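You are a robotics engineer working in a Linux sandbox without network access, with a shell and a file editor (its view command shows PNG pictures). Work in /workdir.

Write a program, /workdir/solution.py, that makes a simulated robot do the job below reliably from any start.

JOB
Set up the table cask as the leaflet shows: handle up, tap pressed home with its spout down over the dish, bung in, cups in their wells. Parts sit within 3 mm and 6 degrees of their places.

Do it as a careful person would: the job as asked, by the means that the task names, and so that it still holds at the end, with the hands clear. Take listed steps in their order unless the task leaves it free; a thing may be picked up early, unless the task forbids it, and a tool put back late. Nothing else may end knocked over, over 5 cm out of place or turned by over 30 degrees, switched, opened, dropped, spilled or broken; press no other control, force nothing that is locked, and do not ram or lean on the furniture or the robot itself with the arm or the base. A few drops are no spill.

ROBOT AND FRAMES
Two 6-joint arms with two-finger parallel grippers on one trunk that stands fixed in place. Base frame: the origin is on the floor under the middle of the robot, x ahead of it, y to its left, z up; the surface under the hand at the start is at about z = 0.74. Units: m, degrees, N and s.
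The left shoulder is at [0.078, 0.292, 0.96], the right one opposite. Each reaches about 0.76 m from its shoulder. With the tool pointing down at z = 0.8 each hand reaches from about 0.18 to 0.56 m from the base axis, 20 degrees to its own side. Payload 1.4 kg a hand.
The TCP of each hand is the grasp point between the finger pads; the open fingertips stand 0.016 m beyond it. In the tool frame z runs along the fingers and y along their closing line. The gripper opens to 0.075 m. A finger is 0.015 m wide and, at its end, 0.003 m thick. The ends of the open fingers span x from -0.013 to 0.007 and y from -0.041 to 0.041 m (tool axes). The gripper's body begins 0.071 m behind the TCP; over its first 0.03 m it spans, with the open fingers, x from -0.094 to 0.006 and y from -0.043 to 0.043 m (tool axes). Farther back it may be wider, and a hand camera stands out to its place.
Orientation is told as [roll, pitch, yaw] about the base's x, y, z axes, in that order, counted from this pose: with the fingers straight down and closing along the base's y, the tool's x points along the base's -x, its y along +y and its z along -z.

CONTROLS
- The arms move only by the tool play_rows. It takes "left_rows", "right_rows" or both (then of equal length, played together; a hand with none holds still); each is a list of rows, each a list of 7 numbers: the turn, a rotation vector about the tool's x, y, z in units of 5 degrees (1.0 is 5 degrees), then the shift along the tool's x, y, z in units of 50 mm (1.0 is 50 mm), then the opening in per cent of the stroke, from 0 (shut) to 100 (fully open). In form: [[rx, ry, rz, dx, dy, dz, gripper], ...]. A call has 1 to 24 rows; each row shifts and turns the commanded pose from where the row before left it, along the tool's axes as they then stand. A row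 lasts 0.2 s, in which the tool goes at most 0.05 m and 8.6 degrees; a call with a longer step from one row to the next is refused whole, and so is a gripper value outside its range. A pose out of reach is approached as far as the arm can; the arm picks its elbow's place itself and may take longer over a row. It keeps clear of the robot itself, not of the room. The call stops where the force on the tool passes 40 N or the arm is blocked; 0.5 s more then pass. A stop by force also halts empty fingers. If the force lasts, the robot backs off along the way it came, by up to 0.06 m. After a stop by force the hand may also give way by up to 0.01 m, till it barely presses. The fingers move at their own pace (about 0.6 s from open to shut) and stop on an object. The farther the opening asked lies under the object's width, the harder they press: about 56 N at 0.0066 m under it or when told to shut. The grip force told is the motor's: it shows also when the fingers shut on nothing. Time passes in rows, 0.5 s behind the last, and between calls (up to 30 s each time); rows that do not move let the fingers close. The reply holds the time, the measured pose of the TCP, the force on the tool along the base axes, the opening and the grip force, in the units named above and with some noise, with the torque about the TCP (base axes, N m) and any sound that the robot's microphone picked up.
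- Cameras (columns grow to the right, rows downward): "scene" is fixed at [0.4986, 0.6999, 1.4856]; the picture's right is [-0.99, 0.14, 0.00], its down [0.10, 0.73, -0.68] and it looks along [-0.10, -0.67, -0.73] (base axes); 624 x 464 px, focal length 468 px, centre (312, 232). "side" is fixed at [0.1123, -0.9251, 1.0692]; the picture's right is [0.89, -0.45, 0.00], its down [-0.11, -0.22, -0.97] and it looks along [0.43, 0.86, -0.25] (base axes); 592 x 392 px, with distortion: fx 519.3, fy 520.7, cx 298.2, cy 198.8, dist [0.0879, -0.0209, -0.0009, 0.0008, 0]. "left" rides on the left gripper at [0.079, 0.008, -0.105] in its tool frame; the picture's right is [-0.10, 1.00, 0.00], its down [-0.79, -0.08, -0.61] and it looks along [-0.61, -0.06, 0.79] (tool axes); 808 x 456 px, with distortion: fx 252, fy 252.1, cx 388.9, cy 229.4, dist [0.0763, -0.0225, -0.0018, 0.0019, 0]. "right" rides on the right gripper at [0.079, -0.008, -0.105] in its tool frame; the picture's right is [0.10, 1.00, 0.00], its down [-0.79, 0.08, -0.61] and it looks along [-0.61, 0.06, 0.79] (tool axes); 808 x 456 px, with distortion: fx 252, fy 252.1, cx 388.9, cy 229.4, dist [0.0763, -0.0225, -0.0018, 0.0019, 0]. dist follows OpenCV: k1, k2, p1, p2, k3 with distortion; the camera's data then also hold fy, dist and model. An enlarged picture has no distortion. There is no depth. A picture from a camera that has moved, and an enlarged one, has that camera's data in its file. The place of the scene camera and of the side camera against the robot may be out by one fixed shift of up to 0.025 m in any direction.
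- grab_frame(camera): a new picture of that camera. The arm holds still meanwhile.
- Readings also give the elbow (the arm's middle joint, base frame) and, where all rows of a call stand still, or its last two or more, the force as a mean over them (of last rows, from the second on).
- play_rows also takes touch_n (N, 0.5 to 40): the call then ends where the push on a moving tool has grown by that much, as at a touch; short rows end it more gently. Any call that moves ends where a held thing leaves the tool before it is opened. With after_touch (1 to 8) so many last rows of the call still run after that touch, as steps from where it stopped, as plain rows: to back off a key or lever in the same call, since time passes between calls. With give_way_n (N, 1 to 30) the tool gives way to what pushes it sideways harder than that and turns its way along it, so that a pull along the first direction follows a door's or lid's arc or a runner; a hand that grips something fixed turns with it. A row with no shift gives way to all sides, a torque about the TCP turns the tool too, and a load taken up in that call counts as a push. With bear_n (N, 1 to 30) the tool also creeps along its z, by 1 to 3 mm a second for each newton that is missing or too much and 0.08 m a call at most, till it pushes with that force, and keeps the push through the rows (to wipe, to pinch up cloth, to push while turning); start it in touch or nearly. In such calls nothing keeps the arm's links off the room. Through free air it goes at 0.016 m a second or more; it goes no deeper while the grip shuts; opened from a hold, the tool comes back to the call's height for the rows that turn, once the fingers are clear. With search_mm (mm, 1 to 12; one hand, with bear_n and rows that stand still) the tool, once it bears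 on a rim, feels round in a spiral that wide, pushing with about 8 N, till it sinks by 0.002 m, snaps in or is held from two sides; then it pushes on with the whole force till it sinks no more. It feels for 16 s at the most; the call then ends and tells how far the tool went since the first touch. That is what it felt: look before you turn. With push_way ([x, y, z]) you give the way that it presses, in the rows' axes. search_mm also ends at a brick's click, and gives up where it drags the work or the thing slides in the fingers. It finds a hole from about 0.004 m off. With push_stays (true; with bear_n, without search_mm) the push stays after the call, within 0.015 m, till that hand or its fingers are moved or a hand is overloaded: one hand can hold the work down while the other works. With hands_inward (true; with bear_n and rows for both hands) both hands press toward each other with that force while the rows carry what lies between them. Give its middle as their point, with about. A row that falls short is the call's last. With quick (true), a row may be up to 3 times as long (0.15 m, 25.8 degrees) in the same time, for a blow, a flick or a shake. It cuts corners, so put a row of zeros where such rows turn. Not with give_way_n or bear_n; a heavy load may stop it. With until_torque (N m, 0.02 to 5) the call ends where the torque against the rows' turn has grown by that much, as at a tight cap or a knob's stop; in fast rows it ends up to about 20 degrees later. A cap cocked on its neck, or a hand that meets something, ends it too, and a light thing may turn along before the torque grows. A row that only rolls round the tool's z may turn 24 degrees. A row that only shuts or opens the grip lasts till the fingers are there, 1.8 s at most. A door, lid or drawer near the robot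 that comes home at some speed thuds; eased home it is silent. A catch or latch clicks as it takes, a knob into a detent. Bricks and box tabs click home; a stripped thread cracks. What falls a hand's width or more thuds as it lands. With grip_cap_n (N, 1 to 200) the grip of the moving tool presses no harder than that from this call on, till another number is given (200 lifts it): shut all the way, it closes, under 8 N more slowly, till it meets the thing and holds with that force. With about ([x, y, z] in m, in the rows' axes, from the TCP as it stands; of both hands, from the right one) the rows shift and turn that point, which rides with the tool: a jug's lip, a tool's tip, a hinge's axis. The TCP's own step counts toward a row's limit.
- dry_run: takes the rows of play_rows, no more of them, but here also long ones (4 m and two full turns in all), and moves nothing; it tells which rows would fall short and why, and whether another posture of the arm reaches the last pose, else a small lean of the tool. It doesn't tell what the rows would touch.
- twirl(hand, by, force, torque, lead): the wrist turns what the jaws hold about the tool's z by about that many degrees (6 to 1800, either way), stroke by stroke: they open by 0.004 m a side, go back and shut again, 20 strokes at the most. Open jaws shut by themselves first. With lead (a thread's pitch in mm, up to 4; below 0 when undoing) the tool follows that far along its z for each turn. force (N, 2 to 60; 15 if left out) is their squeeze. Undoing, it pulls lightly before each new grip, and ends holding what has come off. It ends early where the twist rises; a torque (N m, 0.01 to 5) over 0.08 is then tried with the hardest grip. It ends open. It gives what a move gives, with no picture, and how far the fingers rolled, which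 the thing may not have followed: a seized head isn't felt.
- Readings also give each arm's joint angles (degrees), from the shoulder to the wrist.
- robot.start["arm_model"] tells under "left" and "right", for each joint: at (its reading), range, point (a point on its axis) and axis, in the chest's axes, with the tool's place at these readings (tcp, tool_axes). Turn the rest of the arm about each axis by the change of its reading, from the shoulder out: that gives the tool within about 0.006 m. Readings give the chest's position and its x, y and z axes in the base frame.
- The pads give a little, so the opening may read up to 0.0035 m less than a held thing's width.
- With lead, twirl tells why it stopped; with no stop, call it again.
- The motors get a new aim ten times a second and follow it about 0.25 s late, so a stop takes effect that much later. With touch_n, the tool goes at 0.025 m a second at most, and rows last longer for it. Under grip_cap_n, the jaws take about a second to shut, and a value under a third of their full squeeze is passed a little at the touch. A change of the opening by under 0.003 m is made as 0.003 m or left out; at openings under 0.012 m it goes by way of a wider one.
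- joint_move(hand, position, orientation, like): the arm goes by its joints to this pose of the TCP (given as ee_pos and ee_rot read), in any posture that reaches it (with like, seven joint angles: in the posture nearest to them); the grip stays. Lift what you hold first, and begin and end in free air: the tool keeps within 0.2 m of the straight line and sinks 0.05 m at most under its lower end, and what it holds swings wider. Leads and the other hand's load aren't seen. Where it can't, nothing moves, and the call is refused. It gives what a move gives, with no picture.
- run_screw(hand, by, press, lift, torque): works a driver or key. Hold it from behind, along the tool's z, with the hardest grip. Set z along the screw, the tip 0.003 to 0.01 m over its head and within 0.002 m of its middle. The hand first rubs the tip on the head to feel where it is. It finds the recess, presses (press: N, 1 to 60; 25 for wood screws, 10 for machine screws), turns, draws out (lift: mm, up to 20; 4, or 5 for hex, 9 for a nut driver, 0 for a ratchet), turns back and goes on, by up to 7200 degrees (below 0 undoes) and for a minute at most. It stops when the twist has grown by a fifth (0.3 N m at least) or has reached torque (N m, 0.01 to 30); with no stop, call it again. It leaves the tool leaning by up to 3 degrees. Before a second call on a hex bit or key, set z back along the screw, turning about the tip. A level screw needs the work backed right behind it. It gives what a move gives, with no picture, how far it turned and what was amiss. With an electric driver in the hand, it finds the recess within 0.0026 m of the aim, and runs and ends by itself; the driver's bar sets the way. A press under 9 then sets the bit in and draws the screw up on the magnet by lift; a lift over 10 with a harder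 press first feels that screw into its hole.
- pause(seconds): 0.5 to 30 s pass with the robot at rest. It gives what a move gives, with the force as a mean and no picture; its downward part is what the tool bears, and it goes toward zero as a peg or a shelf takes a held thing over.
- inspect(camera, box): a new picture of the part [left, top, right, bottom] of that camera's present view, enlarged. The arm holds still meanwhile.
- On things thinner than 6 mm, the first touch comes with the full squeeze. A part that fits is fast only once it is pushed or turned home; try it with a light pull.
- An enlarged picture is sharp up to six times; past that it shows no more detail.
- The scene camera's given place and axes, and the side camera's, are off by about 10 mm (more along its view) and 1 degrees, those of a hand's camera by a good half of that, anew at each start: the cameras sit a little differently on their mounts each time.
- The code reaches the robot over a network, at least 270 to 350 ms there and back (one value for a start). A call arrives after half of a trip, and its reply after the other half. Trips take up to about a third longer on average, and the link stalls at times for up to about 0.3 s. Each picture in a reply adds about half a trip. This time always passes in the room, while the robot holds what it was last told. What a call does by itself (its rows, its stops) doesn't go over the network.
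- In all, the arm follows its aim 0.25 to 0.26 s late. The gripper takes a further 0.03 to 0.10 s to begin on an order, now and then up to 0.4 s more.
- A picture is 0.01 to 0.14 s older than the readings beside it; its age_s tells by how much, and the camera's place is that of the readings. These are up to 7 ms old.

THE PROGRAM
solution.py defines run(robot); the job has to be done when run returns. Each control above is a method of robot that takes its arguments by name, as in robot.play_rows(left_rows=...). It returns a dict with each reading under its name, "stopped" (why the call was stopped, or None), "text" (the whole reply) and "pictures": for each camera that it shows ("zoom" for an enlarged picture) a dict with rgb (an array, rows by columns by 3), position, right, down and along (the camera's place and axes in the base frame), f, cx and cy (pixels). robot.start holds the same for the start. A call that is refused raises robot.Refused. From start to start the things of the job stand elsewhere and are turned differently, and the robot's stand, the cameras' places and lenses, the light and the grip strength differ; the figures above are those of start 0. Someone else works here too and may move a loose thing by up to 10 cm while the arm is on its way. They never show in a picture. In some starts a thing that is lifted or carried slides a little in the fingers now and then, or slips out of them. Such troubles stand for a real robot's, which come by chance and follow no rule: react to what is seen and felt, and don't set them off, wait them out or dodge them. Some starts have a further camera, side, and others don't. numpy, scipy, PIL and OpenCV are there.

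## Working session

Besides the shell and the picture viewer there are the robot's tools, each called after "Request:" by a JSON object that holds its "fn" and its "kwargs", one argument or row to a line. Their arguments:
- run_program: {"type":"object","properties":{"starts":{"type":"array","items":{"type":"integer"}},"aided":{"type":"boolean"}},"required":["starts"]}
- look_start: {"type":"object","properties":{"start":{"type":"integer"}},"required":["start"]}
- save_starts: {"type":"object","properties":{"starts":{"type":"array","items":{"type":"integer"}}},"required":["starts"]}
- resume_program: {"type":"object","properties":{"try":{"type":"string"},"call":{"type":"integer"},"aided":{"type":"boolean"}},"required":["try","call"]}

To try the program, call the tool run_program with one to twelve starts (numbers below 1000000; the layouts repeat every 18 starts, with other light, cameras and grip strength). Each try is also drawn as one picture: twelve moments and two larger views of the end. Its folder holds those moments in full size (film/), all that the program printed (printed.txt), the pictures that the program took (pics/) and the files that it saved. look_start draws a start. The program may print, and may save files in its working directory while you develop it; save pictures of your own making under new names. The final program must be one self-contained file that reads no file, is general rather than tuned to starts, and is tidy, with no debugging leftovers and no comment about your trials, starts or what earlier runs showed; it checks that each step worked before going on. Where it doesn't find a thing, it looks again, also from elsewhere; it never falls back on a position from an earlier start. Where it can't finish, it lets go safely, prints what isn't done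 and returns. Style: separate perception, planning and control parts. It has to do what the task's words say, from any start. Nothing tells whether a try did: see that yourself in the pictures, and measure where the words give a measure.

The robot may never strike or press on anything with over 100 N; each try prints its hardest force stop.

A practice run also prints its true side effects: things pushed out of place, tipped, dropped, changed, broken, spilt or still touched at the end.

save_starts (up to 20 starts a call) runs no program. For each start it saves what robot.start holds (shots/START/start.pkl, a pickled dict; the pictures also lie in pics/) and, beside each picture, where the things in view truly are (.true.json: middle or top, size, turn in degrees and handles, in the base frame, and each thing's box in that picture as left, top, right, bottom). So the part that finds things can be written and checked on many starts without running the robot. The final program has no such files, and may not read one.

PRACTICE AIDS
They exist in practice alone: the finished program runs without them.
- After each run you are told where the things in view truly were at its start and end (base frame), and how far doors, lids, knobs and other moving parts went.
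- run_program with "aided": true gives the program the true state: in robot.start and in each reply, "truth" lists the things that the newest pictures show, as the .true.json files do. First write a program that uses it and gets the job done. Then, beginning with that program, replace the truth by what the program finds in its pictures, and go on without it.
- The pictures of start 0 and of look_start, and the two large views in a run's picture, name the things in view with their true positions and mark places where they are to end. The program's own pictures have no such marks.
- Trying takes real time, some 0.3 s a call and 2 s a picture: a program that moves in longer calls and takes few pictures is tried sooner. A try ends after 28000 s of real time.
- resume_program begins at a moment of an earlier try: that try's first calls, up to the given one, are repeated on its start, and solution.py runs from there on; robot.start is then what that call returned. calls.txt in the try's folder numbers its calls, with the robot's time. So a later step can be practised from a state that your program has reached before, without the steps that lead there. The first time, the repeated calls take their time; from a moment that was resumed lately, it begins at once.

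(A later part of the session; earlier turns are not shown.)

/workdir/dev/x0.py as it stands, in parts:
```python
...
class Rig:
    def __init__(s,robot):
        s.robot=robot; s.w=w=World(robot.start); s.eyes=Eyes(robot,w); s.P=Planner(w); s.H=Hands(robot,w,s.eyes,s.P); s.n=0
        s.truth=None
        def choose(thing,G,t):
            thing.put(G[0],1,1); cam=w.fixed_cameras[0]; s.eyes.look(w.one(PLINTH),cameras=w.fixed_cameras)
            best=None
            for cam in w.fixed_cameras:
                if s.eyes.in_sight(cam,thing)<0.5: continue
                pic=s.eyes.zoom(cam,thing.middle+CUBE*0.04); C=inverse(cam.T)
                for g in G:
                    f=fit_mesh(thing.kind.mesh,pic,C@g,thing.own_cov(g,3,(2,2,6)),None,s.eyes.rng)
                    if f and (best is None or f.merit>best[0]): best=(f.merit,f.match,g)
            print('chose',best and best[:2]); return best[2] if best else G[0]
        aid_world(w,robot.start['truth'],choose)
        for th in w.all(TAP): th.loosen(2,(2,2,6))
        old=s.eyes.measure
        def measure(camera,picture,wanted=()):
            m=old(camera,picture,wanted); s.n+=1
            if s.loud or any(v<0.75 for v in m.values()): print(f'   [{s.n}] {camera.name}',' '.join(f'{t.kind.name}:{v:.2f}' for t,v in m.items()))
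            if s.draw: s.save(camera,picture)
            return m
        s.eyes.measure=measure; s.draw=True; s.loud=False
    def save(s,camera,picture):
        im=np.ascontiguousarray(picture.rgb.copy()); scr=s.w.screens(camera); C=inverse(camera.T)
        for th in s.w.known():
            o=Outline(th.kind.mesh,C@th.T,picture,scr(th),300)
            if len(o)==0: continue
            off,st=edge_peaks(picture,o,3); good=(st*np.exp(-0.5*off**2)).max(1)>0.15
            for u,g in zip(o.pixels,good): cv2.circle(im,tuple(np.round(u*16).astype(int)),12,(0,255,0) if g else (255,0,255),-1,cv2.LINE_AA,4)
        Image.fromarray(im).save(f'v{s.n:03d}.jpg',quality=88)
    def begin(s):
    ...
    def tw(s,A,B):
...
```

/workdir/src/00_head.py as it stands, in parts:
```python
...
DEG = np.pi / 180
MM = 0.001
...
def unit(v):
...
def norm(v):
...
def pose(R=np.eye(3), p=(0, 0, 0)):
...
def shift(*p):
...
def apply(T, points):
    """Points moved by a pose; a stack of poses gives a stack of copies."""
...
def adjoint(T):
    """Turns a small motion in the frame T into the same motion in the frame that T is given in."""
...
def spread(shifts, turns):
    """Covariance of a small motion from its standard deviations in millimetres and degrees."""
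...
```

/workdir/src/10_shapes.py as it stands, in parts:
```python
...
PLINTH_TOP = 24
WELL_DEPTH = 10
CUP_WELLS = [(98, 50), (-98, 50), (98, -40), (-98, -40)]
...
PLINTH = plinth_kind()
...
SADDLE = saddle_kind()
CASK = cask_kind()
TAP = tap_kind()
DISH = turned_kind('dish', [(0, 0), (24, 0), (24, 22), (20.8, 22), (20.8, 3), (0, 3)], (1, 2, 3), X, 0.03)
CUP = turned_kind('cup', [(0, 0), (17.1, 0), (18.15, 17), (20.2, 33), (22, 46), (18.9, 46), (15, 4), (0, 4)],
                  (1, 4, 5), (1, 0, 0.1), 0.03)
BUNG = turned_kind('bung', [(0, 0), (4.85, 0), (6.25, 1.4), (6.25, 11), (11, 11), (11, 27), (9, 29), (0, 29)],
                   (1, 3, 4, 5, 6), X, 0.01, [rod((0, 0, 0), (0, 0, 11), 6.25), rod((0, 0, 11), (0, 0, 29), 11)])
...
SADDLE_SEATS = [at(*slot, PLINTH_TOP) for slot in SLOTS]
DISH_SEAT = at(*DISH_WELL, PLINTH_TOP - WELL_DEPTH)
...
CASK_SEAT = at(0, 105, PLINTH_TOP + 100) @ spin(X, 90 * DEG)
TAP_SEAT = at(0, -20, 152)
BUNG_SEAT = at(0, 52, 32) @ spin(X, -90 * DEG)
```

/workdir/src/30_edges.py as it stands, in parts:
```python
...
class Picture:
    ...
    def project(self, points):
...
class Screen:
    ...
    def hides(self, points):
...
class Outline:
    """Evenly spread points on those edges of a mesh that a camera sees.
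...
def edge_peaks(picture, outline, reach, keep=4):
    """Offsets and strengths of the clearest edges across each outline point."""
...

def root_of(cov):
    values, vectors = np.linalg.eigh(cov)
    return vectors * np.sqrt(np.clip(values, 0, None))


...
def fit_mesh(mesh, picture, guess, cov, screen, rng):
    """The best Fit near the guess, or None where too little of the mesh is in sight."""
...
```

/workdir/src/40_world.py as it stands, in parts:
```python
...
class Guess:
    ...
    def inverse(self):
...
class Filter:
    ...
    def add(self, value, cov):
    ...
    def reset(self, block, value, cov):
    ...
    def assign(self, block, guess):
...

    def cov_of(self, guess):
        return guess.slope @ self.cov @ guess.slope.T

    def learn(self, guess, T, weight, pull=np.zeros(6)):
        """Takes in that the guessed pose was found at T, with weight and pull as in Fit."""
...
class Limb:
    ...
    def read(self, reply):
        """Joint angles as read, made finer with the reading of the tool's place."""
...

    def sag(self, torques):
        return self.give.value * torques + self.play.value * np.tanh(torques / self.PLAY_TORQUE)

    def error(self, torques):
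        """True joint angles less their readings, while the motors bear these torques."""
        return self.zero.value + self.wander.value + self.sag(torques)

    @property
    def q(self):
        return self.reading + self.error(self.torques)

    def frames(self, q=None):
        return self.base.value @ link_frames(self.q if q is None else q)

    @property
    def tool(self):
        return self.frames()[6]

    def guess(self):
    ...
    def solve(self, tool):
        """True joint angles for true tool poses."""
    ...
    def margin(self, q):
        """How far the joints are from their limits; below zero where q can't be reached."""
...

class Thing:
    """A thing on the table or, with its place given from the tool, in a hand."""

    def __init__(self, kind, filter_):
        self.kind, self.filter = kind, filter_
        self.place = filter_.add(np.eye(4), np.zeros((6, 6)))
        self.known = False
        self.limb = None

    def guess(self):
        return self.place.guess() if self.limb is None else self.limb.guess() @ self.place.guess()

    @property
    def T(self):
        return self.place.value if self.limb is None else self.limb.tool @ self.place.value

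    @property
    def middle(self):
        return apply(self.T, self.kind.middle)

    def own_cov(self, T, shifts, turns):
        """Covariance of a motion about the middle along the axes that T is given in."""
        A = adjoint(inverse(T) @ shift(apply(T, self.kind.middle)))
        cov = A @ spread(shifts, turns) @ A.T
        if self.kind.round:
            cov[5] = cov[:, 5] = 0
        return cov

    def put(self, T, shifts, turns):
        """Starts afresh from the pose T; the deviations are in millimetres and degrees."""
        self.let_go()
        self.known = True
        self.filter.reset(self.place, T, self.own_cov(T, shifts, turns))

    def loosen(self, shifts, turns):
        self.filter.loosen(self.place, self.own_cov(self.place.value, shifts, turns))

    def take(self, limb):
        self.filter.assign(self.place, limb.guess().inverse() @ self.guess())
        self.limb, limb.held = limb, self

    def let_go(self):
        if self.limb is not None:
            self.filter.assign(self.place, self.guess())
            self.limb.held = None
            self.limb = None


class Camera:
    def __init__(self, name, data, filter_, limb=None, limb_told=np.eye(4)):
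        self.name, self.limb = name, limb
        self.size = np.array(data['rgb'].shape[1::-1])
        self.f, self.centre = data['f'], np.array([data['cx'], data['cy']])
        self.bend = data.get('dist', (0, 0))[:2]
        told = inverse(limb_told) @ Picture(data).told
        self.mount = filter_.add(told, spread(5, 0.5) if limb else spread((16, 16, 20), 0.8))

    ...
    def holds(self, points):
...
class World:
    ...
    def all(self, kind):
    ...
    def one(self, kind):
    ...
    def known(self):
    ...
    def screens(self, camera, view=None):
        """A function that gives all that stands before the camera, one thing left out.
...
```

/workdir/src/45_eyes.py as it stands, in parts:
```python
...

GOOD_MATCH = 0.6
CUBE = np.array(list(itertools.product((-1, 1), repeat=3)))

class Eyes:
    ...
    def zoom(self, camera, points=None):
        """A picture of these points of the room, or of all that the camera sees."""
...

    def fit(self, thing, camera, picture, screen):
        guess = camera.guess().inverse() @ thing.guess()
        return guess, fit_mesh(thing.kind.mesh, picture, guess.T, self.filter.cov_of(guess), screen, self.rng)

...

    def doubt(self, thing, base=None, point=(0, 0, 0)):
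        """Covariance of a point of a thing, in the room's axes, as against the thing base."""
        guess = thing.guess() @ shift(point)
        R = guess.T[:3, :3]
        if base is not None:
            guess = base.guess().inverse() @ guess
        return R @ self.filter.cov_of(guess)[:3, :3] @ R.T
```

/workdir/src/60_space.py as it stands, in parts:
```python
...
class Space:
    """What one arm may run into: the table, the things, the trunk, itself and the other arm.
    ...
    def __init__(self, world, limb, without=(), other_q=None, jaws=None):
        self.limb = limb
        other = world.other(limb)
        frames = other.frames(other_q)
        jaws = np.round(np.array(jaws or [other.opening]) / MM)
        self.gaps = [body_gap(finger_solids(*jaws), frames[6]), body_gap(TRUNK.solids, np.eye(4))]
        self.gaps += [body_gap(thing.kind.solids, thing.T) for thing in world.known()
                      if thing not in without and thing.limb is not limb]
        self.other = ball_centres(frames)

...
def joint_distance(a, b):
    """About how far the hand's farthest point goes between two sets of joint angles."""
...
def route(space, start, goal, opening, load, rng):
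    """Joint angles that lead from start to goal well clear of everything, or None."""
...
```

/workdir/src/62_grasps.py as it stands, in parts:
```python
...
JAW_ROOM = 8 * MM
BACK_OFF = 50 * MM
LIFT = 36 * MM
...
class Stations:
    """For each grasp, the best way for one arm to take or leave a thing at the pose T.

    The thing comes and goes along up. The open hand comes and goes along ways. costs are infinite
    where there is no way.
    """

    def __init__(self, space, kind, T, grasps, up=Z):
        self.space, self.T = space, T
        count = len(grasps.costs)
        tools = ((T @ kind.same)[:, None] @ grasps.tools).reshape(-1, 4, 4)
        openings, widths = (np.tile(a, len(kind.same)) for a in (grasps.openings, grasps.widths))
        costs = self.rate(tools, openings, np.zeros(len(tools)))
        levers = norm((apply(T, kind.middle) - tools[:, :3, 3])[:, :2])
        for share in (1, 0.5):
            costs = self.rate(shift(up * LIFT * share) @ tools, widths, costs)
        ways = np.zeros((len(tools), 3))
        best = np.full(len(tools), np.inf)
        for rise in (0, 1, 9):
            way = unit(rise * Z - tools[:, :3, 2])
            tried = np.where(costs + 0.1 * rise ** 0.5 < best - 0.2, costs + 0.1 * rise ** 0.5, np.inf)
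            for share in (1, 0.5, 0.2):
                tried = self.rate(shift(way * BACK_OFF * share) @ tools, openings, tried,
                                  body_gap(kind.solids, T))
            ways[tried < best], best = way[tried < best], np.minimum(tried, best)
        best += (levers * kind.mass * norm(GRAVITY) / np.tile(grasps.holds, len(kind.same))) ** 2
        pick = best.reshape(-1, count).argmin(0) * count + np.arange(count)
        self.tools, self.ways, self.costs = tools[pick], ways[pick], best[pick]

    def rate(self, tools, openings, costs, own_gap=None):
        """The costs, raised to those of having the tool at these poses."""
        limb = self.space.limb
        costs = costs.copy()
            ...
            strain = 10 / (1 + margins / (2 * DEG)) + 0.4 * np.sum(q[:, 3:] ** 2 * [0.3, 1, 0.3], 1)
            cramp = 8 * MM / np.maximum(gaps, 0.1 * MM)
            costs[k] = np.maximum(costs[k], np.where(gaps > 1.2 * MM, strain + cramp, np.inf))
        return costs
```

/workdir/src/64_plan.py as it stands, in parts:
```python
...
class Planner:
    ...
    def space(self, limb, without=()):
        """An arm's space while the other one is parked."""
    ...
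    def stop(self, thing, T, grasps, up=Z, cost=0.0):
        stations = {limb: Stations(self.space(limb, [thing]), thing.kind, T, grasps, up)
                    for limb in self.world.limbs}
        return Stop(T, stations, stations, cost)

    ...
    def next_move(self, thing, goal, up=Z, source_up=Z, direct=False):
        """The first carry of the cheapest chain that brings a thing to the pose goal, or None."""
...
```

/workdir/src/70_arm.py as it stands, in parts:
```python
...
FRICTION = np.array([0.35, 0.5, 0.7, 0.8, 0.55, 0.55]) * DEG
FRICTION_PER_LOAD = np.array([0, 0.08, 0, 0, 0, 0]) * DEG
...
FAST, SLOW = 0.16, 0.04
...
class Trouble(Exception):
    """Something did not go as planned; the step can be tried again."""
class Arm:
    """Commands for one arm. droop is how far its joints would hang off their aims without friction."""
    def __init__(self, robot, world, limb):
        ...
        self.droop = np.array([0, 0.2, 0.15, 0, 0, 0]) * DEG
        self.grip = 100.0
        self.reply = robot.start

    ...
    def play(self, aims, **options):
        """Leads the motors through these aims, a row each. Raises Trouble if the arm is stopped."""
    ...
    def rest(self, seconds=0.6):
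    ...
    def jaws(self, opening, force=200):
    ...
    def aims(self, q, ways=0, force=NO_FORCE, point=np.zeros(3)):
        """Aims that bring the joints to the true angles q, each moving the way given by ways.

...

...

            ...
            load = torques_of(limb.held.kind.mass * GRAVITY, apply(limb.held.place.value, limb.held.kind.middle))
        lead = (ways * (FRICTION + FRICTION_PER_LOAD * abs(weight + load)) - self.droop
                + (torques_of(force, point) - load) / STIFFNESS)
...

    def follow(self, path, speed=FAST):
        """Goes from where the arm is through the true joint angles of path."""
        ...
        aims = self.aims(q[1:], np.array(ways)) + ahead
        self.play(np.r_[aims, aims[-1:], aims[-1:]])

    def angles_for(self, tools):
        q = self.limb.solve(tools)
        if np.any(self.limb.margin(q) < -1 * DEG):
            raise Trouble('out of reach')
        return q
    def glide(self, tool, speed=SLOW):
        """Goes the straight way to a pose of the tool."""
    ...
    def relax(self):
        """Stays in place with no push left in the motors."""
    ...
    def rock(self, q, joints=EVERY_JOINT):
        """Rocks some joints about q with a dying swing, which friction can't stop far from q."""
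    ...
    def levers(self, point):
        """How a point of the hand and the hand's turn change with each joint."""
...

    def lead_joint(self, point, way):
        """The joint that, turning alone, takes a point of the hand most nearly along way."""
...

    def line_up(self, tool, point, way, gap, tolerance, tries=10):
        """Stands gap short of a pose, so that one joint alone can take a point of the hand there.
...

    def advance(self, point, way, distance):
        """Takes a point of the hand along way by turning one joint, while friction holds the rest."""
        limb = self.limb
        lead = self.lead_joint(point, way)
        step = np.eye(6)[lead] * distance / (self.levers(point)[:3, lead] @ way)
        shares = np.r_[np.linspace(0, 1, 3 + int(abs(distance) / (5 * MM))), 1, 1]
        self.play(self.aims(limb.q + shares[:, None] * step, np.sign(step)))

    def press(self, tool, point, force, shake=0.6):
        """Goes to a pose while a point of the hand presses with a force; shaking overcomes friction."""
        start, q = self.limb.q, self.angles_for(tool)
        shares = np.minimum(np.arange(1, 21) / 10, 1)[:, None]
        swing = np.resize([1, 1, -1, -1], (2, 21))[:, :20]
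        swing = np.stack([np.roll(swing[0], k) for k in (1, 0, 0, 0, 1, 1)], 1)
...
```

View /tmp/m.png

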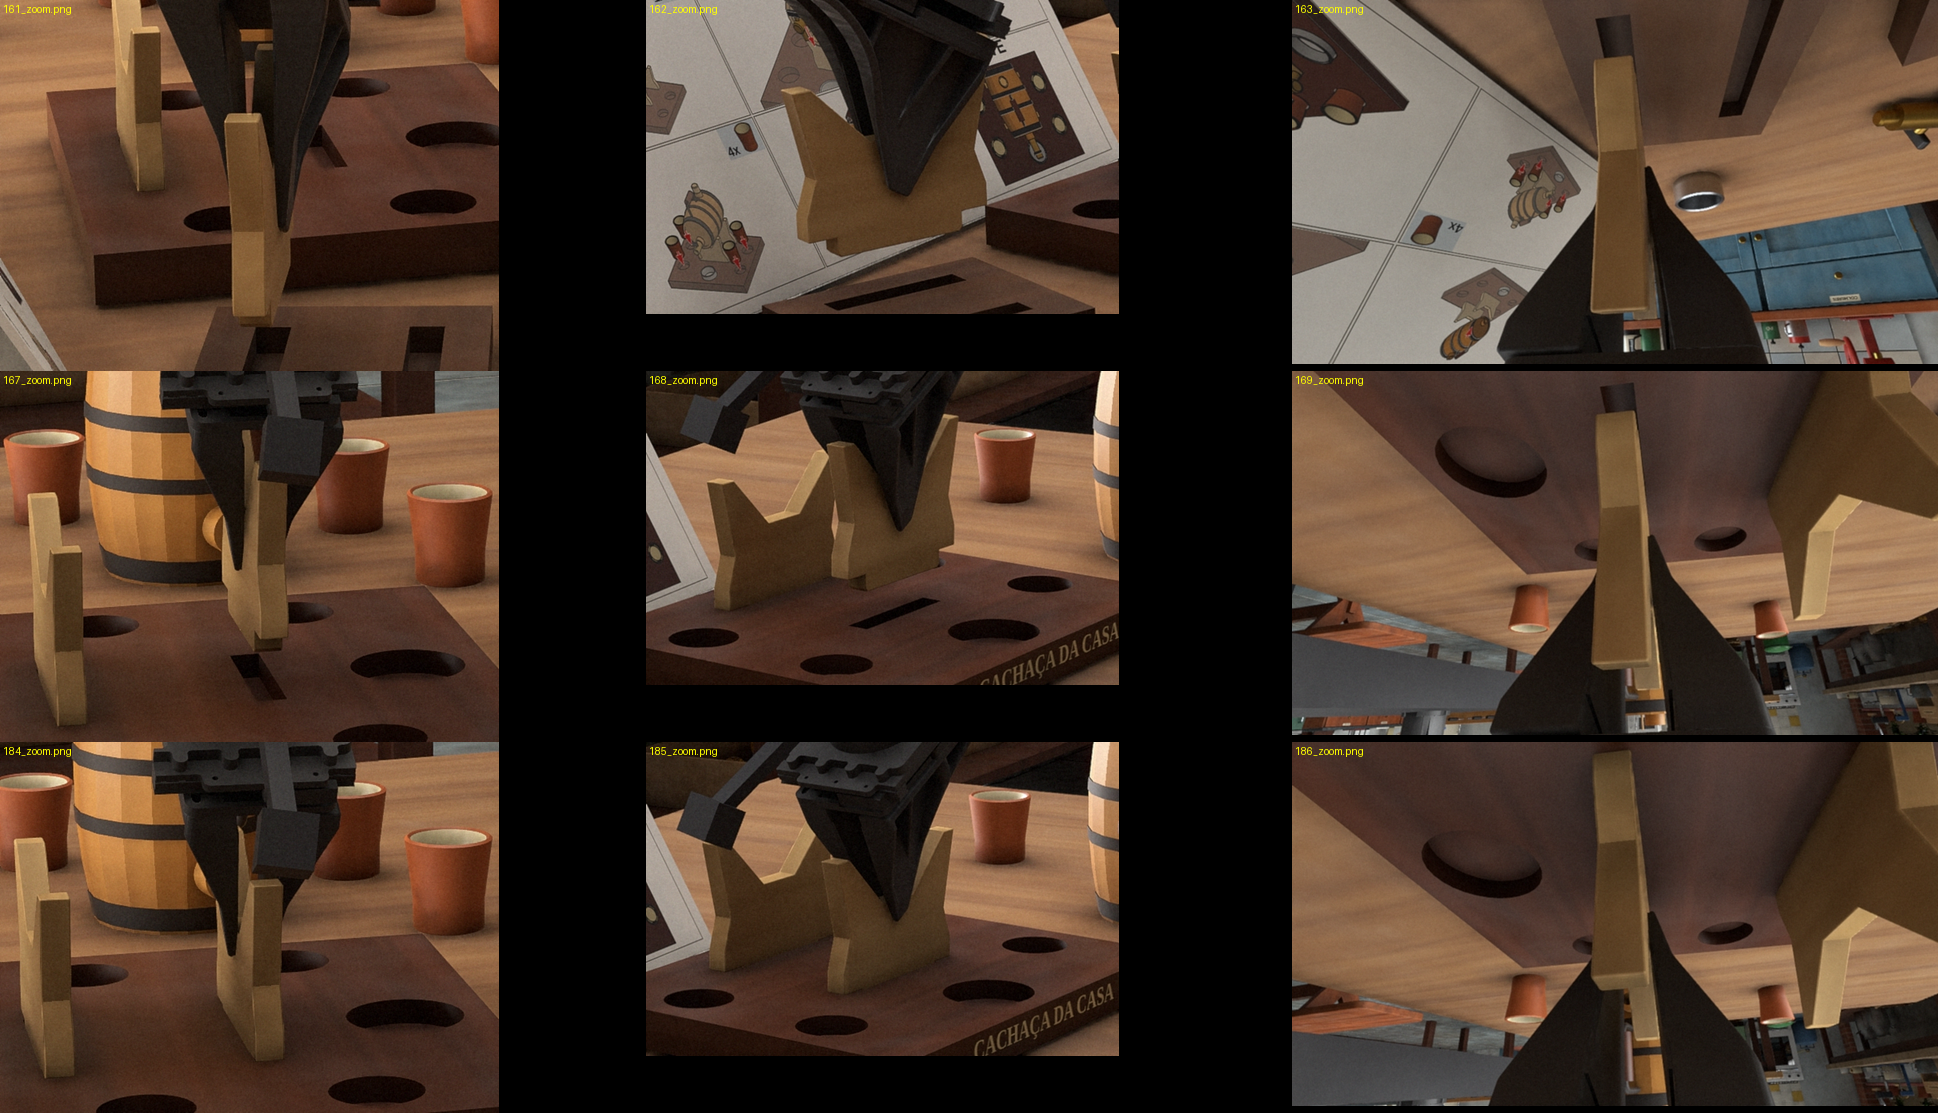

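```bash
cd /workdir
python - <<'E'
p='/workdir/src/40_world.py'; s=open(p).read()
a=s.index('class Thing:'); b=s.index("class Camera:")
s=s[:a]+'''class Thing:
    """A thing whose place is given from its base: the room (None), a hand, or a thing that bears it."""

    def __init__(self, kind, filter_):
        self.kind, self.filter = kind, filter_
        self.place = filter_.add(np.eye(4), np.zeros((6, 6)))
        self.known = False
        self.base = None

    def guess(self):
        return self.place.guess() if self.base is None else self.base.guess() @ self.place.guess()

    @property
    def T(self):
        return self.place.value if self.base is None else self.base.T @ self.place.value

    @property
    def middle(self):
        return apply(self.T, self.kind.middle)

    @property
    def limb(self):
        return self.base if isinstance(self.base, Limb) else None

    def goes_with(self, other):
        return other in (self, self.base) or isinstance(self.base, Thing) and self.base.goes_with(other)

    def own_cov(self, T, shifts, turns):
        """Covariance of a motion about the middle along the axes that T is given in."""
        A = adjoint(inverse(T) @ shift(apply(T, self.kind.middle)))
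        cov = A @ spread(shifts, turns) @ A.T
        if self.kind.round:
            cov[5] = cov[:, 5] = 0
        return cov

    def put(self, T, shifts, turns):
        """Starts afresh from the pose T; the deviations are in millimetres and degrees."""
        self.set_on(None)
        self.known = True
        self.filter.reset(self.place, T, self.own_cov(T, shifts, turns))

    def loosen(self, shift_, turn_):
        """Allows for a move of about so many millimetres and degrees; a level one on the table."""
        shifts, turns = ((1, 1, 0.05), (0.05, 0.05, 1)) if self.base is None else (1, 1)
        self.filter.loosen(self.place, self.own_cov(self.place.value, np.multiply(shift_, shifts),
                                                    np.multiply(turn_, turns)))

    def set_on(self, base):
        guess = self.guess()
        self.filter.assign(self.place, guess if base is None else base.guess().inverse() @ guess)
        if self.limb:
            self.limb.held = None
        self.base = base
        if self.limb:
            self.limb.held = self


'''+s[b:]
s=s.replace('''    @property
    def tool(self):
        return self.frames()[6]
''','''    @property
    def T(self):
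        return self.frames()[6]
''')
s=s.replace("limb.tool","limb.T")
s=s.replace('''    def cov_of(self, guess):''','''    def save(self):
        return self.cov.copy(), [block.value for block in self.blocks]

    def restore(self, state):
        self.cov = state[0].copy()
        for block, value in zip(self.blocks, state[1]):
            block.value = value

    def cov_of(self, guess):''')
open(p,'w').write(s)

p='/workdir/src/45_eyes.py'; s=open(p).read().replace("limb.tool","limb.T")
a=s.index('    def fit(self, thing'); b=s.index("    def doubt(")
s=s[:a]+'''    def outline(self, thing, camera, picture, screen):
        """The thing's outline in a picture, or None where too little of it is in sight."""
        T = inverse(camera.T) @ thing.T
        points = apply(T, thing.kind.points)
        if not np.any(picture.holds(picture.project(points)) & (points[:, 2] > 0)):
            return None
        outline = Outline(thing.kind.mesh, T, picture, screen)
        enough = outline.length > 90 and outline.share > (0.3 if thing.kind.radius < 0.04 else 0.08)
        return outline if enough else None

    def measure(self, thing, shots):
        """Learns from a thing in some pictures. Gives how well it then matches them, or None."""
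        for camera, picture in shots:
            screen = self.world.screens(camera)(thing)
            if self.outline(thing, camera, picture, screen):
                guess = camera.guess().inverse() @ thing.guess()
                fit = fit_mesh(thing.kind.mesh, picture, guess.T, self.filter.cov_of(guess), screen, self.rng)
                if fit and fit.match > GOOD_MATCH:
                    self.filter.learn(guess, fit.T, fit.weight, fit.pull)
        matches, weights = [], []
        for camera, picture in shots:
            outline = self.outline(thing, camera, picture, self.world.screens(camera)(thing))
            if outline:
                matches.append(edge_match(picture, outline))
                weights.append(min(outline.length, 600))
        return float(np.average(matches, weights=weights)) if matches else None

    def track(self, thing, shots, upsets):
        """Measures a thing that may have been upset by one of these (millimetres, degrees)."""
        before = kept = self.filter.save()
        best = 0
        for upset in upsets:
            self.filter.restore(before)
            thing.loosen(*upset)
            match = self.measure(thing, shots)
            if match is None:
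                break
            if match > max(best + 0.04, GOOD_MATCH):
                best, kept = match, self.filter.save()
            if best > SURE_MATCH:
                break
        self.filter.restore(kept)
        return best if best or match is not None else None

    def in_sight(self, camera, thing, view=None):
        """The share of a thing that a camera sees, or would see from the pose view."""
        points = apply(inverse(camera.T if view is None else view) @ thing.T, thing.kind.points)
        return np.mean(camera.holds(points) & ~self.world.screens(camera, view)(thing).hides(points))

    def look(self, thing, spot=None, cameras=None):
        """Measures a thing, and the large ones about it, with each camera that sees it.

        The pictures take in the point spot too. Gives the thing's match; None if it is hidden.
        """
        shots = []
        for camera in cameras or self.world.cameras:
            if self.in_sight(camera, thing) > 0.15:
                guess = camera.guess().inverse() @ thing.guess()
                rim = 14 * MM + 2.5 * np.sqrt(np.trace(self.filter.cov_of(guess)[:3, :3]))
                points = apply(thing.T, thing.kind.points)
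                if spot is not None:
                    points = np.r_[points, spot + CUBE * 12 * MM]
                shots.append((camera, self.zoom(camera, np.concatenate([points + c * rim for c in unit(CUBE)]))))
        for other in self.world.known():
            if other.kind in LANDMARKS and not other.goes_with(thing):
                self.track(other, shots, UPSETS[:2])
        return self.track(thing, shots, UPSETS)

'''+s[b:]
s=s.replace("GOOD_MATCH = 0.6\n","GOOD_MATCH, SURE_MATCH = 0.6, 0.82\nUPSETS = [(0.03, 0.03), (2, 2), (8, 12)]\nLANDMARKS = (PLINTH, CASK, SADDLE)\n")
open(p,'w').write(s)

p='/workdir/src/30_edges.py'; s=open(p).read()
s=s.replace('''def root_of(cov):''','''def edge_match(picture, outline):
    """The share of an outline that lies on edges of the picture."""
    offset, strength = edge_peaks(picture, outline, 4)
    width = max(1.2, 0.25 * MM * picture.f / np.median(outline.points[:, 2]))
    return np.mean((strength * np.exp(-0.5 * (offset / width) ** 2)).max(1) > 0.15)


def root_of(cov):''')
open(p,'w').write(s)

p='/workdir/src/60_space.py'; s=open(p).read()
s=s.replace("if thing not in without and thing.limb is not limb]","if not any(map(thing.goes_with, (limb, *without)))]")
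open(p,'w').write(s)

p='/workdir/src/62_grasps.py'; s=open(p).read()
s=s.replace('''        costs = self.rate(tools, openings, np.zeros(len(tools)))''','''        self.least = np.tile(np.where(np.arange(count) == held, -0.5 * MM, 1.2 * MM), len(kind.same))
        costs = self.rate(tools, openings, np.zeros(len(tools)))''')
s=s.replace("def __init__(self, space, kind, T, grasps, up=Z):","def __init__(self, space, kind, T, grasps, up=Z, held=None):")
s=s.replace("where there is no way.\n","where there is no way. held is the grasp that the arm has already, which may come closer to things.\n")
s=s.replace("cramp = 8 * MM / np.maximum(gaps, 0.1 * MM)","cramp = 8 * MM / np.maximum(gaps, 1.2 * MM)").replace("np.where(gaps > 1.2 * MM, strain","np.where(gaps > self.least[k], strain")
open(p,'w').write(s)

p='/workdir/src/64_plan.py'; s=open(p).read()
s=s.replace('''        stations = {limb: Stations(self.space(limb, [thing]), thing.kind, T, grasps, up)
''','''        held = len(grasps.costs) - 1
        stations = {limb: Stations(self.space(limb, [thing]), thing.kind, T, grasps, up,
                                   held if limb is thing.limb else None)
''')
open(p,'w').write(s)

p='/workdir/src/70_arm.py'; s=open(p).read().replace("limb.tool","limb.T")
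s=s.replace('''        self.grip = 100.0
''','''        self.friction = FRICTION.copy()
        self.grip = 100.0
''')
s=s.replace("ways * (FRICTION + FRICTION_PER_LOAD","ways * (self.friction + FRICTION_PER_LOAD")
s=s.replace('''        self.play(np.r_[aims, aims[-1:], aims[-1:]])
''','''        self.play(np.r_[aims, aims[-1:], aims[-1:]])
        if speed == SLOW:
            beyond = np.clip(self.limb.q - q[-1], -0.6 * DEG, 0.6 * DEG) * (abs(q[-1] - q[0]) > 1.2 * DEG)
            self.droop += 0.25 * beyond
            self.friction -= 0.25 * beyond * way
''')
s=s.replace('''    def lead_joint(''','''    def settle(self, tool, tolerance):
        """Rocks those joints into place that keep the tool from this pose."""
        for _ in range(3):
            q = self.angles_for(tool)
            if norm(tool[:3, 3] - self.limb.T[:3, 3]) > tolerance:
                off = abs(q - self.limb.q) * norm(self.levers(np.zeros(3))[:3].T)
                self.rock(q, off > min(0.4 * tolerance, 0.9 * off.max()))

    def lead_joint(''')
a=s.index('    def advance('); b=s.index("    def press(")
s=s[:a]+'''    def advance(self, point, way, distance):
        """Takes a point of the hand along way by turning one joint, while friction holds the rest."""
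        limb = self.limb
        lead = self.lead_joint(point, way)
        step = np.eye(6)[lead] * distance / (self.levers(point)[:3, lead] @ way)
        shares = np.r_[np.linspace(0, 1, 3 + int(distance / (5 * MM))), 1, 1]
        goal = limb.q + step
        self.play(self.aims(limb.q + shares[:, None] * step, np.sign(step)))
        for _ in range(3):
            if (goal - limb.q)[lead] / step[lead] * distance > 2 * MM:
                self.play([limb.aim + np.sign(step) * 0.3 * DEG] * 2)

'''+s[b:]
open(p,'w').write(s)
E
cat > src/74_hands.py <<'E'


# ======================================================================================
# Control: taking, carrying and leaving things
# ======================================================================================

GRIP_FORCES = {CUP: 30, DISH: 30}


class Hands:
    def __init__(self, robot, world, eyes, planner):
        self.world, self.eyes, self.planner = world, eyes, planner
        self.arms = {limb: Arm(robot, world, limb) for limb in world.limbs}

    def travel(self, limb, q):
        load = [apply(inverse(limb.T) @ thing.T, thing.kind.points)
                for thing in self.world.known() if thing.goes_with(limb)]
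        path = None
        if limb.margin(q) > -1 * DEG:
            path = route(Space(self.world, limb), limb.q, q, limb.opening,
                         np.concatenate(load) if load else None, self.planner.rng)
        if path is None:
            raise Trouble('no way there')
        self.arms[limb].follow(path[1:])

    def park(self, limb):
        q = self.planner.park(limb)
        if joint_distance(limb.q, q) > 30 * MM:
            self.travel(limb, q)

    def see(self, thing, **options):
        if self.eyes.look(thing, **options) == 0:
            raise Trouble(f'the {thing.kind.name} is not where it was')

    def grasp(self, thing, move):
        """Shuts the jaws on a thing."""
        limb = move.limb
        arm = self.arms[limb]

        def tool(back):
            return shift(move.take_way * back) @ thing.T @ move.grasp

        arm.jaws(move.opening)
        self.travel(limb, limb.solve(tool(BACK_OFF)))
        self.see(thing)
        arm.glide(tool(0.4 * BACK_OFF))
        self.see(thing, cameras=[self.world.hand_cameras[limb]])
        arm.glide(tool(0))
        arm.settle(tool(0), 2 * MM)
        arm.jaws(0, GRIP_FORCES.get(thing.kind, 200))
        arm.rest()
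        if abs(limb.opening + 1 * MM - move.width) > 4 * MM:
            raise Trouble(f'the jaws missed the {thing.kind.name}')

    def pick(self, thing, move, up):
        limb, giver = move.limb, thing.limb
        if not giver:
            self.park(self.world.other(limb))
        self.grasp(thing, move)
        if giver:
            up = giver.T[:3, 2]
            self.arms[giver].jaws(giver.opening + 2 * JAW_ROOM + 2 * MM)
        thing.set_on(limb)
        thing.loosen(1.5, 3)
        self.arms[limb].glide(shift(up * LIFT) @ limb.T)
        if giver:
            self.park(giver)
        self.see(thing)

    def release(self, limb, way, base=None):
        arm, thing = self.arms[limb], limb.held
        opening = limb.opening + 2 * JAW_ROOM + 2 * MM
        if thing:
            thing.set_on(limb if base is None else base)
            thing.loosen(1, 2)
            thing.set_on(base)
        arm.jaws(opening)
        arm.glide(shift(way * BACK_OFF) @ limb.T)

    def put_down(self, thing, move):
        limb = thing.limb
        arm = self.arms[limb]

        def tool(height):
            return shift(Z * height) @ move.goal @ inverse(thing.place.value)

        self.travel(limb, limb.solve(tool(0 if move.in_air else LIFT)))
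        self.see(thing)
        if not move.in_air:
            arm.glide(tool(-3 * MM), 0.8 * SLOW)
            arm.relax()
            self.release(limb, move.leave_way)
E
python - <<'E'
p='/workdir/dev/x0.py'; s=open(p).read()
a=s.index("        old=s.eyes.measure"); b=s.index("    def save(")
s=s[:a]+'''        old=s.eyes.track
        def track(thing,shots,upsets):
            T=thing.T; m=old(thing,shots,upsets); main=len(upsets)>2
            if m is not None and m<0.8 or main and (m is None or s.loud): print(f'   [{s.n}]',thing.kind.name,'main' if main else 'mark',m and round(m,2),[c.name for c,_ in shots],s.tw(T,thing.T))
            if main:
                for c,p in shots:
                    if s.draw or m is not None and m<0.7: s.save(c,p)
                    s.n+=1
            return m
        s.eyes.track=track; s.draw=False; s.loud=False
'''+s[b:]
open(p,'w').write(s)
p='/workdir/src/10_shapes.py'; s=open(p).read()
s=s.replace("WELL_DEPTH = 10","WELL_DEPTH = 11")
open(p,'w').write(s)
E
cat > dev/x1.py <<'E'
def run(robot):
    R=Rig(robot); w,H,P=R.w,R.H,R.P; R.begin(); pl=w.one(PLINTH); cask=w.one(CASK)
    far=lambda T:-norm(T[:2,3])
    def fetch(th,base,seat,up,raise_=0):
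        goal=lambda: shift(up()*raise_)@base.T@seat
        for _ in range(8):
            m=P.next_move(th,goal(),up())
            if m is None: print(th.kind.name,'NO PLAN'); return None
            print(th.kind.name,m.limb.name,'final' if m.final else 'air' if m.in_air else 'table',round(m.cost,1),m.width,'at',(m.grasp[:3,3]/MM).round(),m.grasp[:3,2].round(2))
            if th.limb is not m.limb:
                H.pick(th,m,Z); print('  width',m.limb.opening,'in hand vs plan',R.tw(m.grasp,inverse(th.place.value)),'F',H.arms[m.limb].reply[m.limb.name+'_contact_force'])
                if m.final: continue
            elif m.final: m.goal=shift(-up()*raise_)@m.goal; return m
            H.put_down(th,m); H.see(th)
    def insert(th,base,seat,depth,tipz,up=lambda:Z,raise_=0,force=5,tol=0.5*MM,release=True):
        m=fetch(th,base,seat,up,raise_)
        if m is None: return
        limb=m.limb; arm=H.arms[limb]; local=inverse(base.T)@m.goal
        tool=lambda h: shift(up()*h)@base.T@local@inverse(th.place.value)
        tip=lambda: apply(th.place.value,tipz)
        height=lambda: (th.T[:3,3]-(base.T@local)[:3,3])@up()
        err=lambda tag: print('  ',R.n,tag,R.tw(base.T@local,th.T),'sd',(np.sqrt(np.diag(R.eyes.doubt(th,base)))/MM).round(2))
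        spot=apply(base.T@seat,tipz)
        H.travel(limb,limb.solve(tool(LIFT))); H.see(th,spot=spot)
        arm.glide(tool(depth+0.009))
        for attempt in range(3):
            for k in range(6):
                t0=arm.reply['t']; miss=arm.line_up(tool(depth),tip(),-up(),0.009,tol); n=(arm.reply['t']-t0)/5.2
                H.see(th,spot=spot); after=arm.line_up(tool(depth),tip(),-up(),0.009,tol,0)
                print(f'   line_up {n:.0f} rocks, miss {miss/MM:.2f} seen {after/MM:.2f}')
                if after<1.3*tol: break
            arm.advance(tip(),-up(),height()-max(depth-0.004,0)); err('advanced')
            arm.press(tool(0),tip(),-force*up()); arm.relax(); th.loosen(0.3,1); base.loosen(0.5,0.3); R.eyes.look(th); err('pressed')
            if height()<max(depth-0.003,0.002): break
            arm.glide(tool(depth+0.009))
        if release: H.release(limb,m.leave_way,base); R.eyes.look(th); err('released')
        return m,tool,tip,err
    for th,seat in zip(sorted(w.all(SADDLE),key=lambda t:-far(t.T)),sorted(SADDLE_SEATS,key=lambda s:far(pl.T@s))):
        insert(th,pl,seat,0.009,[0,0,-0.01],raise_=0.002)
    insert(w.one(DISH),pl,DISH_SEAT,0.01,[0,0,0],raise_=0.003,force=2)
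    R.draw=True
    insert(cask,pl,CASK_SEAT,0.0,[0,0,0.07],force=3,tol=0.8*MM)
    tap=w.one(TAP)
    m,tool,tip,err=insert(tap,cask,TAP_SEAT,0.01,[0,0,-0.011],up=lambda:cask.T[:3,2],force=1.5,release=False)
    print('cask',R.tw(pl.T@CASK_SEAT,cask.T))
    H.release(m.limb,m.leave_way,cask); R.eyes.look(tap); err('released')
    insert(w.one(BUNG),cask,BUNG_SEAT,0.01,[0,0,0],force=5)
    H.park(w.limbs[0]); H.park(w.limbs[1])
E
python build.py dev/aid.py dev/x0.py dev/x1.py; python -c "import solution"
```

```text
(no output)
```

Request:
{"fn": "run_program", "kwargs": {
  "starts": [12,5],
  "aided": true
}}

```text
start 12: the program crashed; ended at 124 s after 69 calls; force stops 0; side effects: none; picture: runs/015_start12/film.png
truly, at the start (base frame, m): cask plinth middle [0.517, 0.091, 0.752], turned -97.0 degrees; cask saddle middle [0.551, 0.355, 0.789], turned -112.0 degrees; cask saddle middle [0.607, 0.333, 0.789], turned -112.0 degrees; table cask middle [0.459, -0.173, 0.816], turned 6.0 degrees; wooden bung middle [0.284, 0.245, 0.754], turned 22.0 degrees; drip dish middle [0.615, 0.504, 0.751], turned -64.0 degrees; tasting cup middle [0.345, -0.115, 0.763], turned -47.0 degrees; tasting cup middle [0.357, -0.241, 0.763], turned -95.0 degrees; tasting cup middle [0.628, -0.283, 0.763], turned 40.0 degrees; tasting cup middle [0.508, -0.32, 0.763], turned -77.0 degrees; brass tap middle [0.452, 0.467, 0.749], turned -112.0 degrees; tap block middle [0.45, 0.33, 0.75], turned -90.0 degrees
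truly, at the end (base frame, m): cask plinth middle [0.517, 0.091, 0.752], turned -97.0 degrees; cask saddle middle [0.312, 0.315, 0.782], turned -128.0 degrees; cask saddle middle [0.607, 0.333, 0.789], turned -112.0 degrees; table cask middle [0.459, -0.173, 0.816], turned 6.0 degrees; wooden bung middle [0.284, 0.245, 0.754], turned 22.0 degrees; drip dish middle [0.615, 0.504, 0.751], turned -64.0 degrees; tasting cup middle [0.345, -0.115, 0.763], turned -47.0 degrees; tasting cup middle [0.357, -0.241, 0.763], turned -95.0 degrees; tasting cup middle [0.628, -0.283, 0.763], turned 40.0 degrees; tasting cup middle [0.508, -0.32, 0.763], turned -77.0 degrees; brass tap middle [0.452, 0.467, 0.749], turned -112.0 degrees; tap block middle [0.45, 0.33, 0.75], turned -90.0 degrees; saddle rack middle [0.579, 0.344, 0.748], turned -112.0 degrees
chose (0.693850795389803, 0.9162011173184358)
mount left True
mount right True
saddle left table 12.5 0.012 at [ 4.  0. 36.] [-0.34 -0.   -0.94]
  width 0.0112 in hand vs plan [ 1.3  0.1 -2.8 -0.  -0.2 -0.1] F [-0.4, -0.3, -3.0]
saddle right final 5.2 0.012 at [31. -0. 40.] [-0.87  0.   -0.5 ]
Traceback (most recent call last):
  File "solution.py", line 2034, in run
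    insert(th,pl,seat,0.009,[0,0,-0.01],raise_=0.002)
    ~~~~~~^^^^^^^^^^^^^^^^^^^^^^^^^^^^^^^^^^^^^^^^^^^
  File "solution.py", line 2011, in insert
    m=fetch(th,base,seat,up,raise_)
  File "solution.py", line 2006, in fetch
    H.pick(th,m,Z); print('  width',m.limb.opening,'in hand vs plan',R.tw(m.grasp,inverse(th.place.value)),'F',H.arms[m.limb].reply[m.limb.name+'_contact_force'])
    ~~~~~~^^^^^^^^
  File "solution.py", line 1889, in pick
    self.arms[limb].glide(shift(up * LIFT) @ limb.T)
    ~~~~~~~~~~~~~~~~~~~~~^^^^^^^^^^^^^^^^^^^^^^^^^^^
  File "solution.py", line 1737, in glide
    self.follow(self.angles_for(start @ pose(turn(shares * move[3:]), shares * move[:3])), speed)
    ~~~~~~~~~~~^^^^^^^^^^^^^^^^^^^^^^^^^^^^^^^^^^^^^^^^^^^^^^^^^^^^^^^^^^^^^^^^^^^^^^^^^^^^^^^^^^
  File "solution.py", line 1720, in follow
    self.play(np.r_[aims, aims[-1:], aims[-1:]])
    ~~~~~~~~~^^^^^^^^^^^^^^^^^^^^^^^^^^^^^^^^^^^
  File "solution.py", line 1673, in play
    raise Trouble(reply['stopped'])
<run_path>.Trouble: stopped in row 8 (right hand): the held thing left the tool; the commanded pose is now the measured one

start 5: the program ran to its end; ended at 1326 s after 479 calls; force stops 0; side effects: none; picture: runs/015_start5/film.png
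truly, at the start (base frame, m): cask plinth middle [0.524, -0.149, 0.752], turned -95.0 degrees; cask saddle middle [0.559, 0.093, 0.789], turned -79.0 degrees; cask saddle middle [0.618, 0.104, 0.789], turned -79.0 degrees; table cask middle [0.599, -0.372, 0.816], turned -79.0 degrees; wooden bung middle [0.546, 0.274, 0.754], turned -76.0 degrees; drip dish middle [0.414, 0.23, 0.751], turned -144.0 degrees; tasting cup middle [0.253, -0.24, 0.763], turned 108.0 degrees; tasting cup middle [0.723, -0.444, 0.763], turned 83.0 degrees; tasting cup middle [0.356, -0.174, 0.763], turned -158.0 degrees; tasting cup middle [0.366, -0.564, 0.763], turned -83.0 degrees; brass tap middle [0.33, 0.136, 0.749], turned 64.0 degrees; tap block middle [0.45, 0.08, 0.75], turned -90.0 degrees; saddle rack middle [0.588, 0.098, 0.748], turned -79.0 degrees
truly, at the end (base frame, m): cask plinth middle [0.524, -0.149, 0.752], turned -95.0 degrees; cask saddle middle [0.606, -0.156, 0.797], turned -95.0 degrees; cask saddle middle [0.516, -0.148, 0.796], turned -95.0 degrees; table cask middle [0.573, -0.153, 0.883], turned -95.0 degrees; wooden bung middle [0.611, -0.157, 0.936], turned -126.0 degrees; drip dish middle [0.45, -0.144, 0.764], turned 177.0 degrees; tasting cup middle [0.253, -0.24, 0.763], turned 108.0 degrees; tasting cup middle [0.723, -0.444, 0.763], turned 83.0 degrees; tasting cup middle [0.356, -0.174, 0.763], turned -158.0 degrees; tasting cup middle [0.366, -0.564, 0.763], turned -83.0 degrees; brass tap middle [0.447, -0.156, 0.78], turned -118.0 degrees
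.13]
   90 released [-1.1  0.5  0.3 -0.  -0.  -0. ] sd [0.13 0.19 0.12]
cask right table 24.7 0.024 at [ -5. -21. 159.] [ 0.48  0.13 -0.87]
  width 0.0219 in hand vs plan [-0.4 -1.  -0.3 -0.1  0.2  6.8] F [-9.7, -0.2, -6.7]
cask right final 4.3 0.0156 at [ 0. 81. 87.] [ 0.   -0.42 -0.91]
  width 0.0154 in hand vs plan [ -0.4   4.   -1.3 -19.4  -0.9   8.3] F [-0.7, -0.7, -5.0]
cask right final 1.5 0.0174 at [-0. 85. 86.] [ 0.09 -0.69 -0.71]
   line_up 9 rocks, miss 0.75 seen 1.49
   line_up 2 rocks, miss 0.47 seen 0.13
   116 advanced [ 0.4 -0.2 -0.6  0.8  0.4  0.1] sd [0.25 0.48 0.28]
   118 pressed [ 0.2 -0.  -0.2  0.7  0.2  0. ] sd [0.18 0.29 0.16]
   120 released [ 0.3 -0.1 -0.1  0.2 -0.  -0.1] sd [0.23 0.5  0.19]
tap right final 4.6 0.0043 at [15. 27. 28.] [-0.64 -0.77  0.  ]
  width 0.0038 in hand vs plan [-0.7  0.7 -0.1 -0.7  0.1  0.4] F [-0.2, -0.7, -3.5]
tap right final 2.4 0.0058 at [14. 28. 28.] [-0.64 -0.77  0.01]
   line_up 2 rocks, miss 0.36 seen 1.33
   line_up 1 rocks, miss 0.36 seen 0.12
   131 advanced [-8.   1.3  0.8 -0.  -0.6 -0.8] sd [0.66 0.42 1.33]
   133 pressed [-10.2   0.8   2.8   0.3   2.3  -0. ] sd [0.63 0.29 1.69]
   line_up 4 rocks, miss 0.41 seen 1.65
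   line_up 10 rocks, miss 0.66 seen 0.46
   137 advanced [-8.1  0.6  0.4  0.1 -1.  -0.3] sd [0.63 0.39 1.29]
   139 pressed [-10.1  -0.7   0.2   0.4   3.7  -0.2] sd [0.63 0.28 1.66]
   line_up 10 rocks, miss 2.36 seen 3.01
   line_up 6 rocks, miss 0.30 seen 0.86
   line_up 10 rocks, miss 4.63 seen 3.70
   line_up 8 rocks, miss 0.18 seen 0.32
   147 advanced [-9.9  2.1 -0.9  0.8  0.3 -0.2] sd [0.56 0.34 1.04]
   149 pressed [-9.9  2.6  0.1  0.7  2.5  0.5] sd [0.63 0.28 1.67]
cask [25.6 -3.6 13.8 -0.1 -7.9 -0.8]
   [149] tap main 0 ['scene', 'side', 'right'] [0. 0. 0. 0. 0. 0.]
   152 released [-21.6   3.3  -0.5   0.5   0.2   0.1] sd [1.19 1.23 1.72]
bung left table 11.6 0.022 at [-1. -4. 26.] [ 0.09  0.33 -0.94]
  width 0.0205 in hand vs plan [ 0.4  1.2  1.6  0.2 -0.1 -0. ] F [-0.9, 0.4, -3.0]
bung right final 4.7 0.022 at [ 6. -6. 28.] [-0.54  0.54 -0.64]
  width 0.0203 in hand vs plan [-1.1  1.2  3.7  0.3  0.2 -0.1] F [-1.2, -1.0, -2.5]
bung right final 1.4 0.0223 at [ 5. -4. 32.] [-0.54  0.55 -0.64]
   line_up 6 rocks, miss 0.44 seen 2.04
   line_up 2 rocks, miss 0.45 seen 0.36
   173 advanced [-0.5  0.5  1.  -0.7  0.7 -0.2] sd [0.21 0.3  0.28]
   175 pressed [ 0.  -0.1  0.2  0.3 -0.5 -0. ] sd [0.31 0.58 0.21]
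   177 released [-0.1  0.1 -0.1  0.2 -0.1 -0.1] sd [0.23 0.22 0.13]
```

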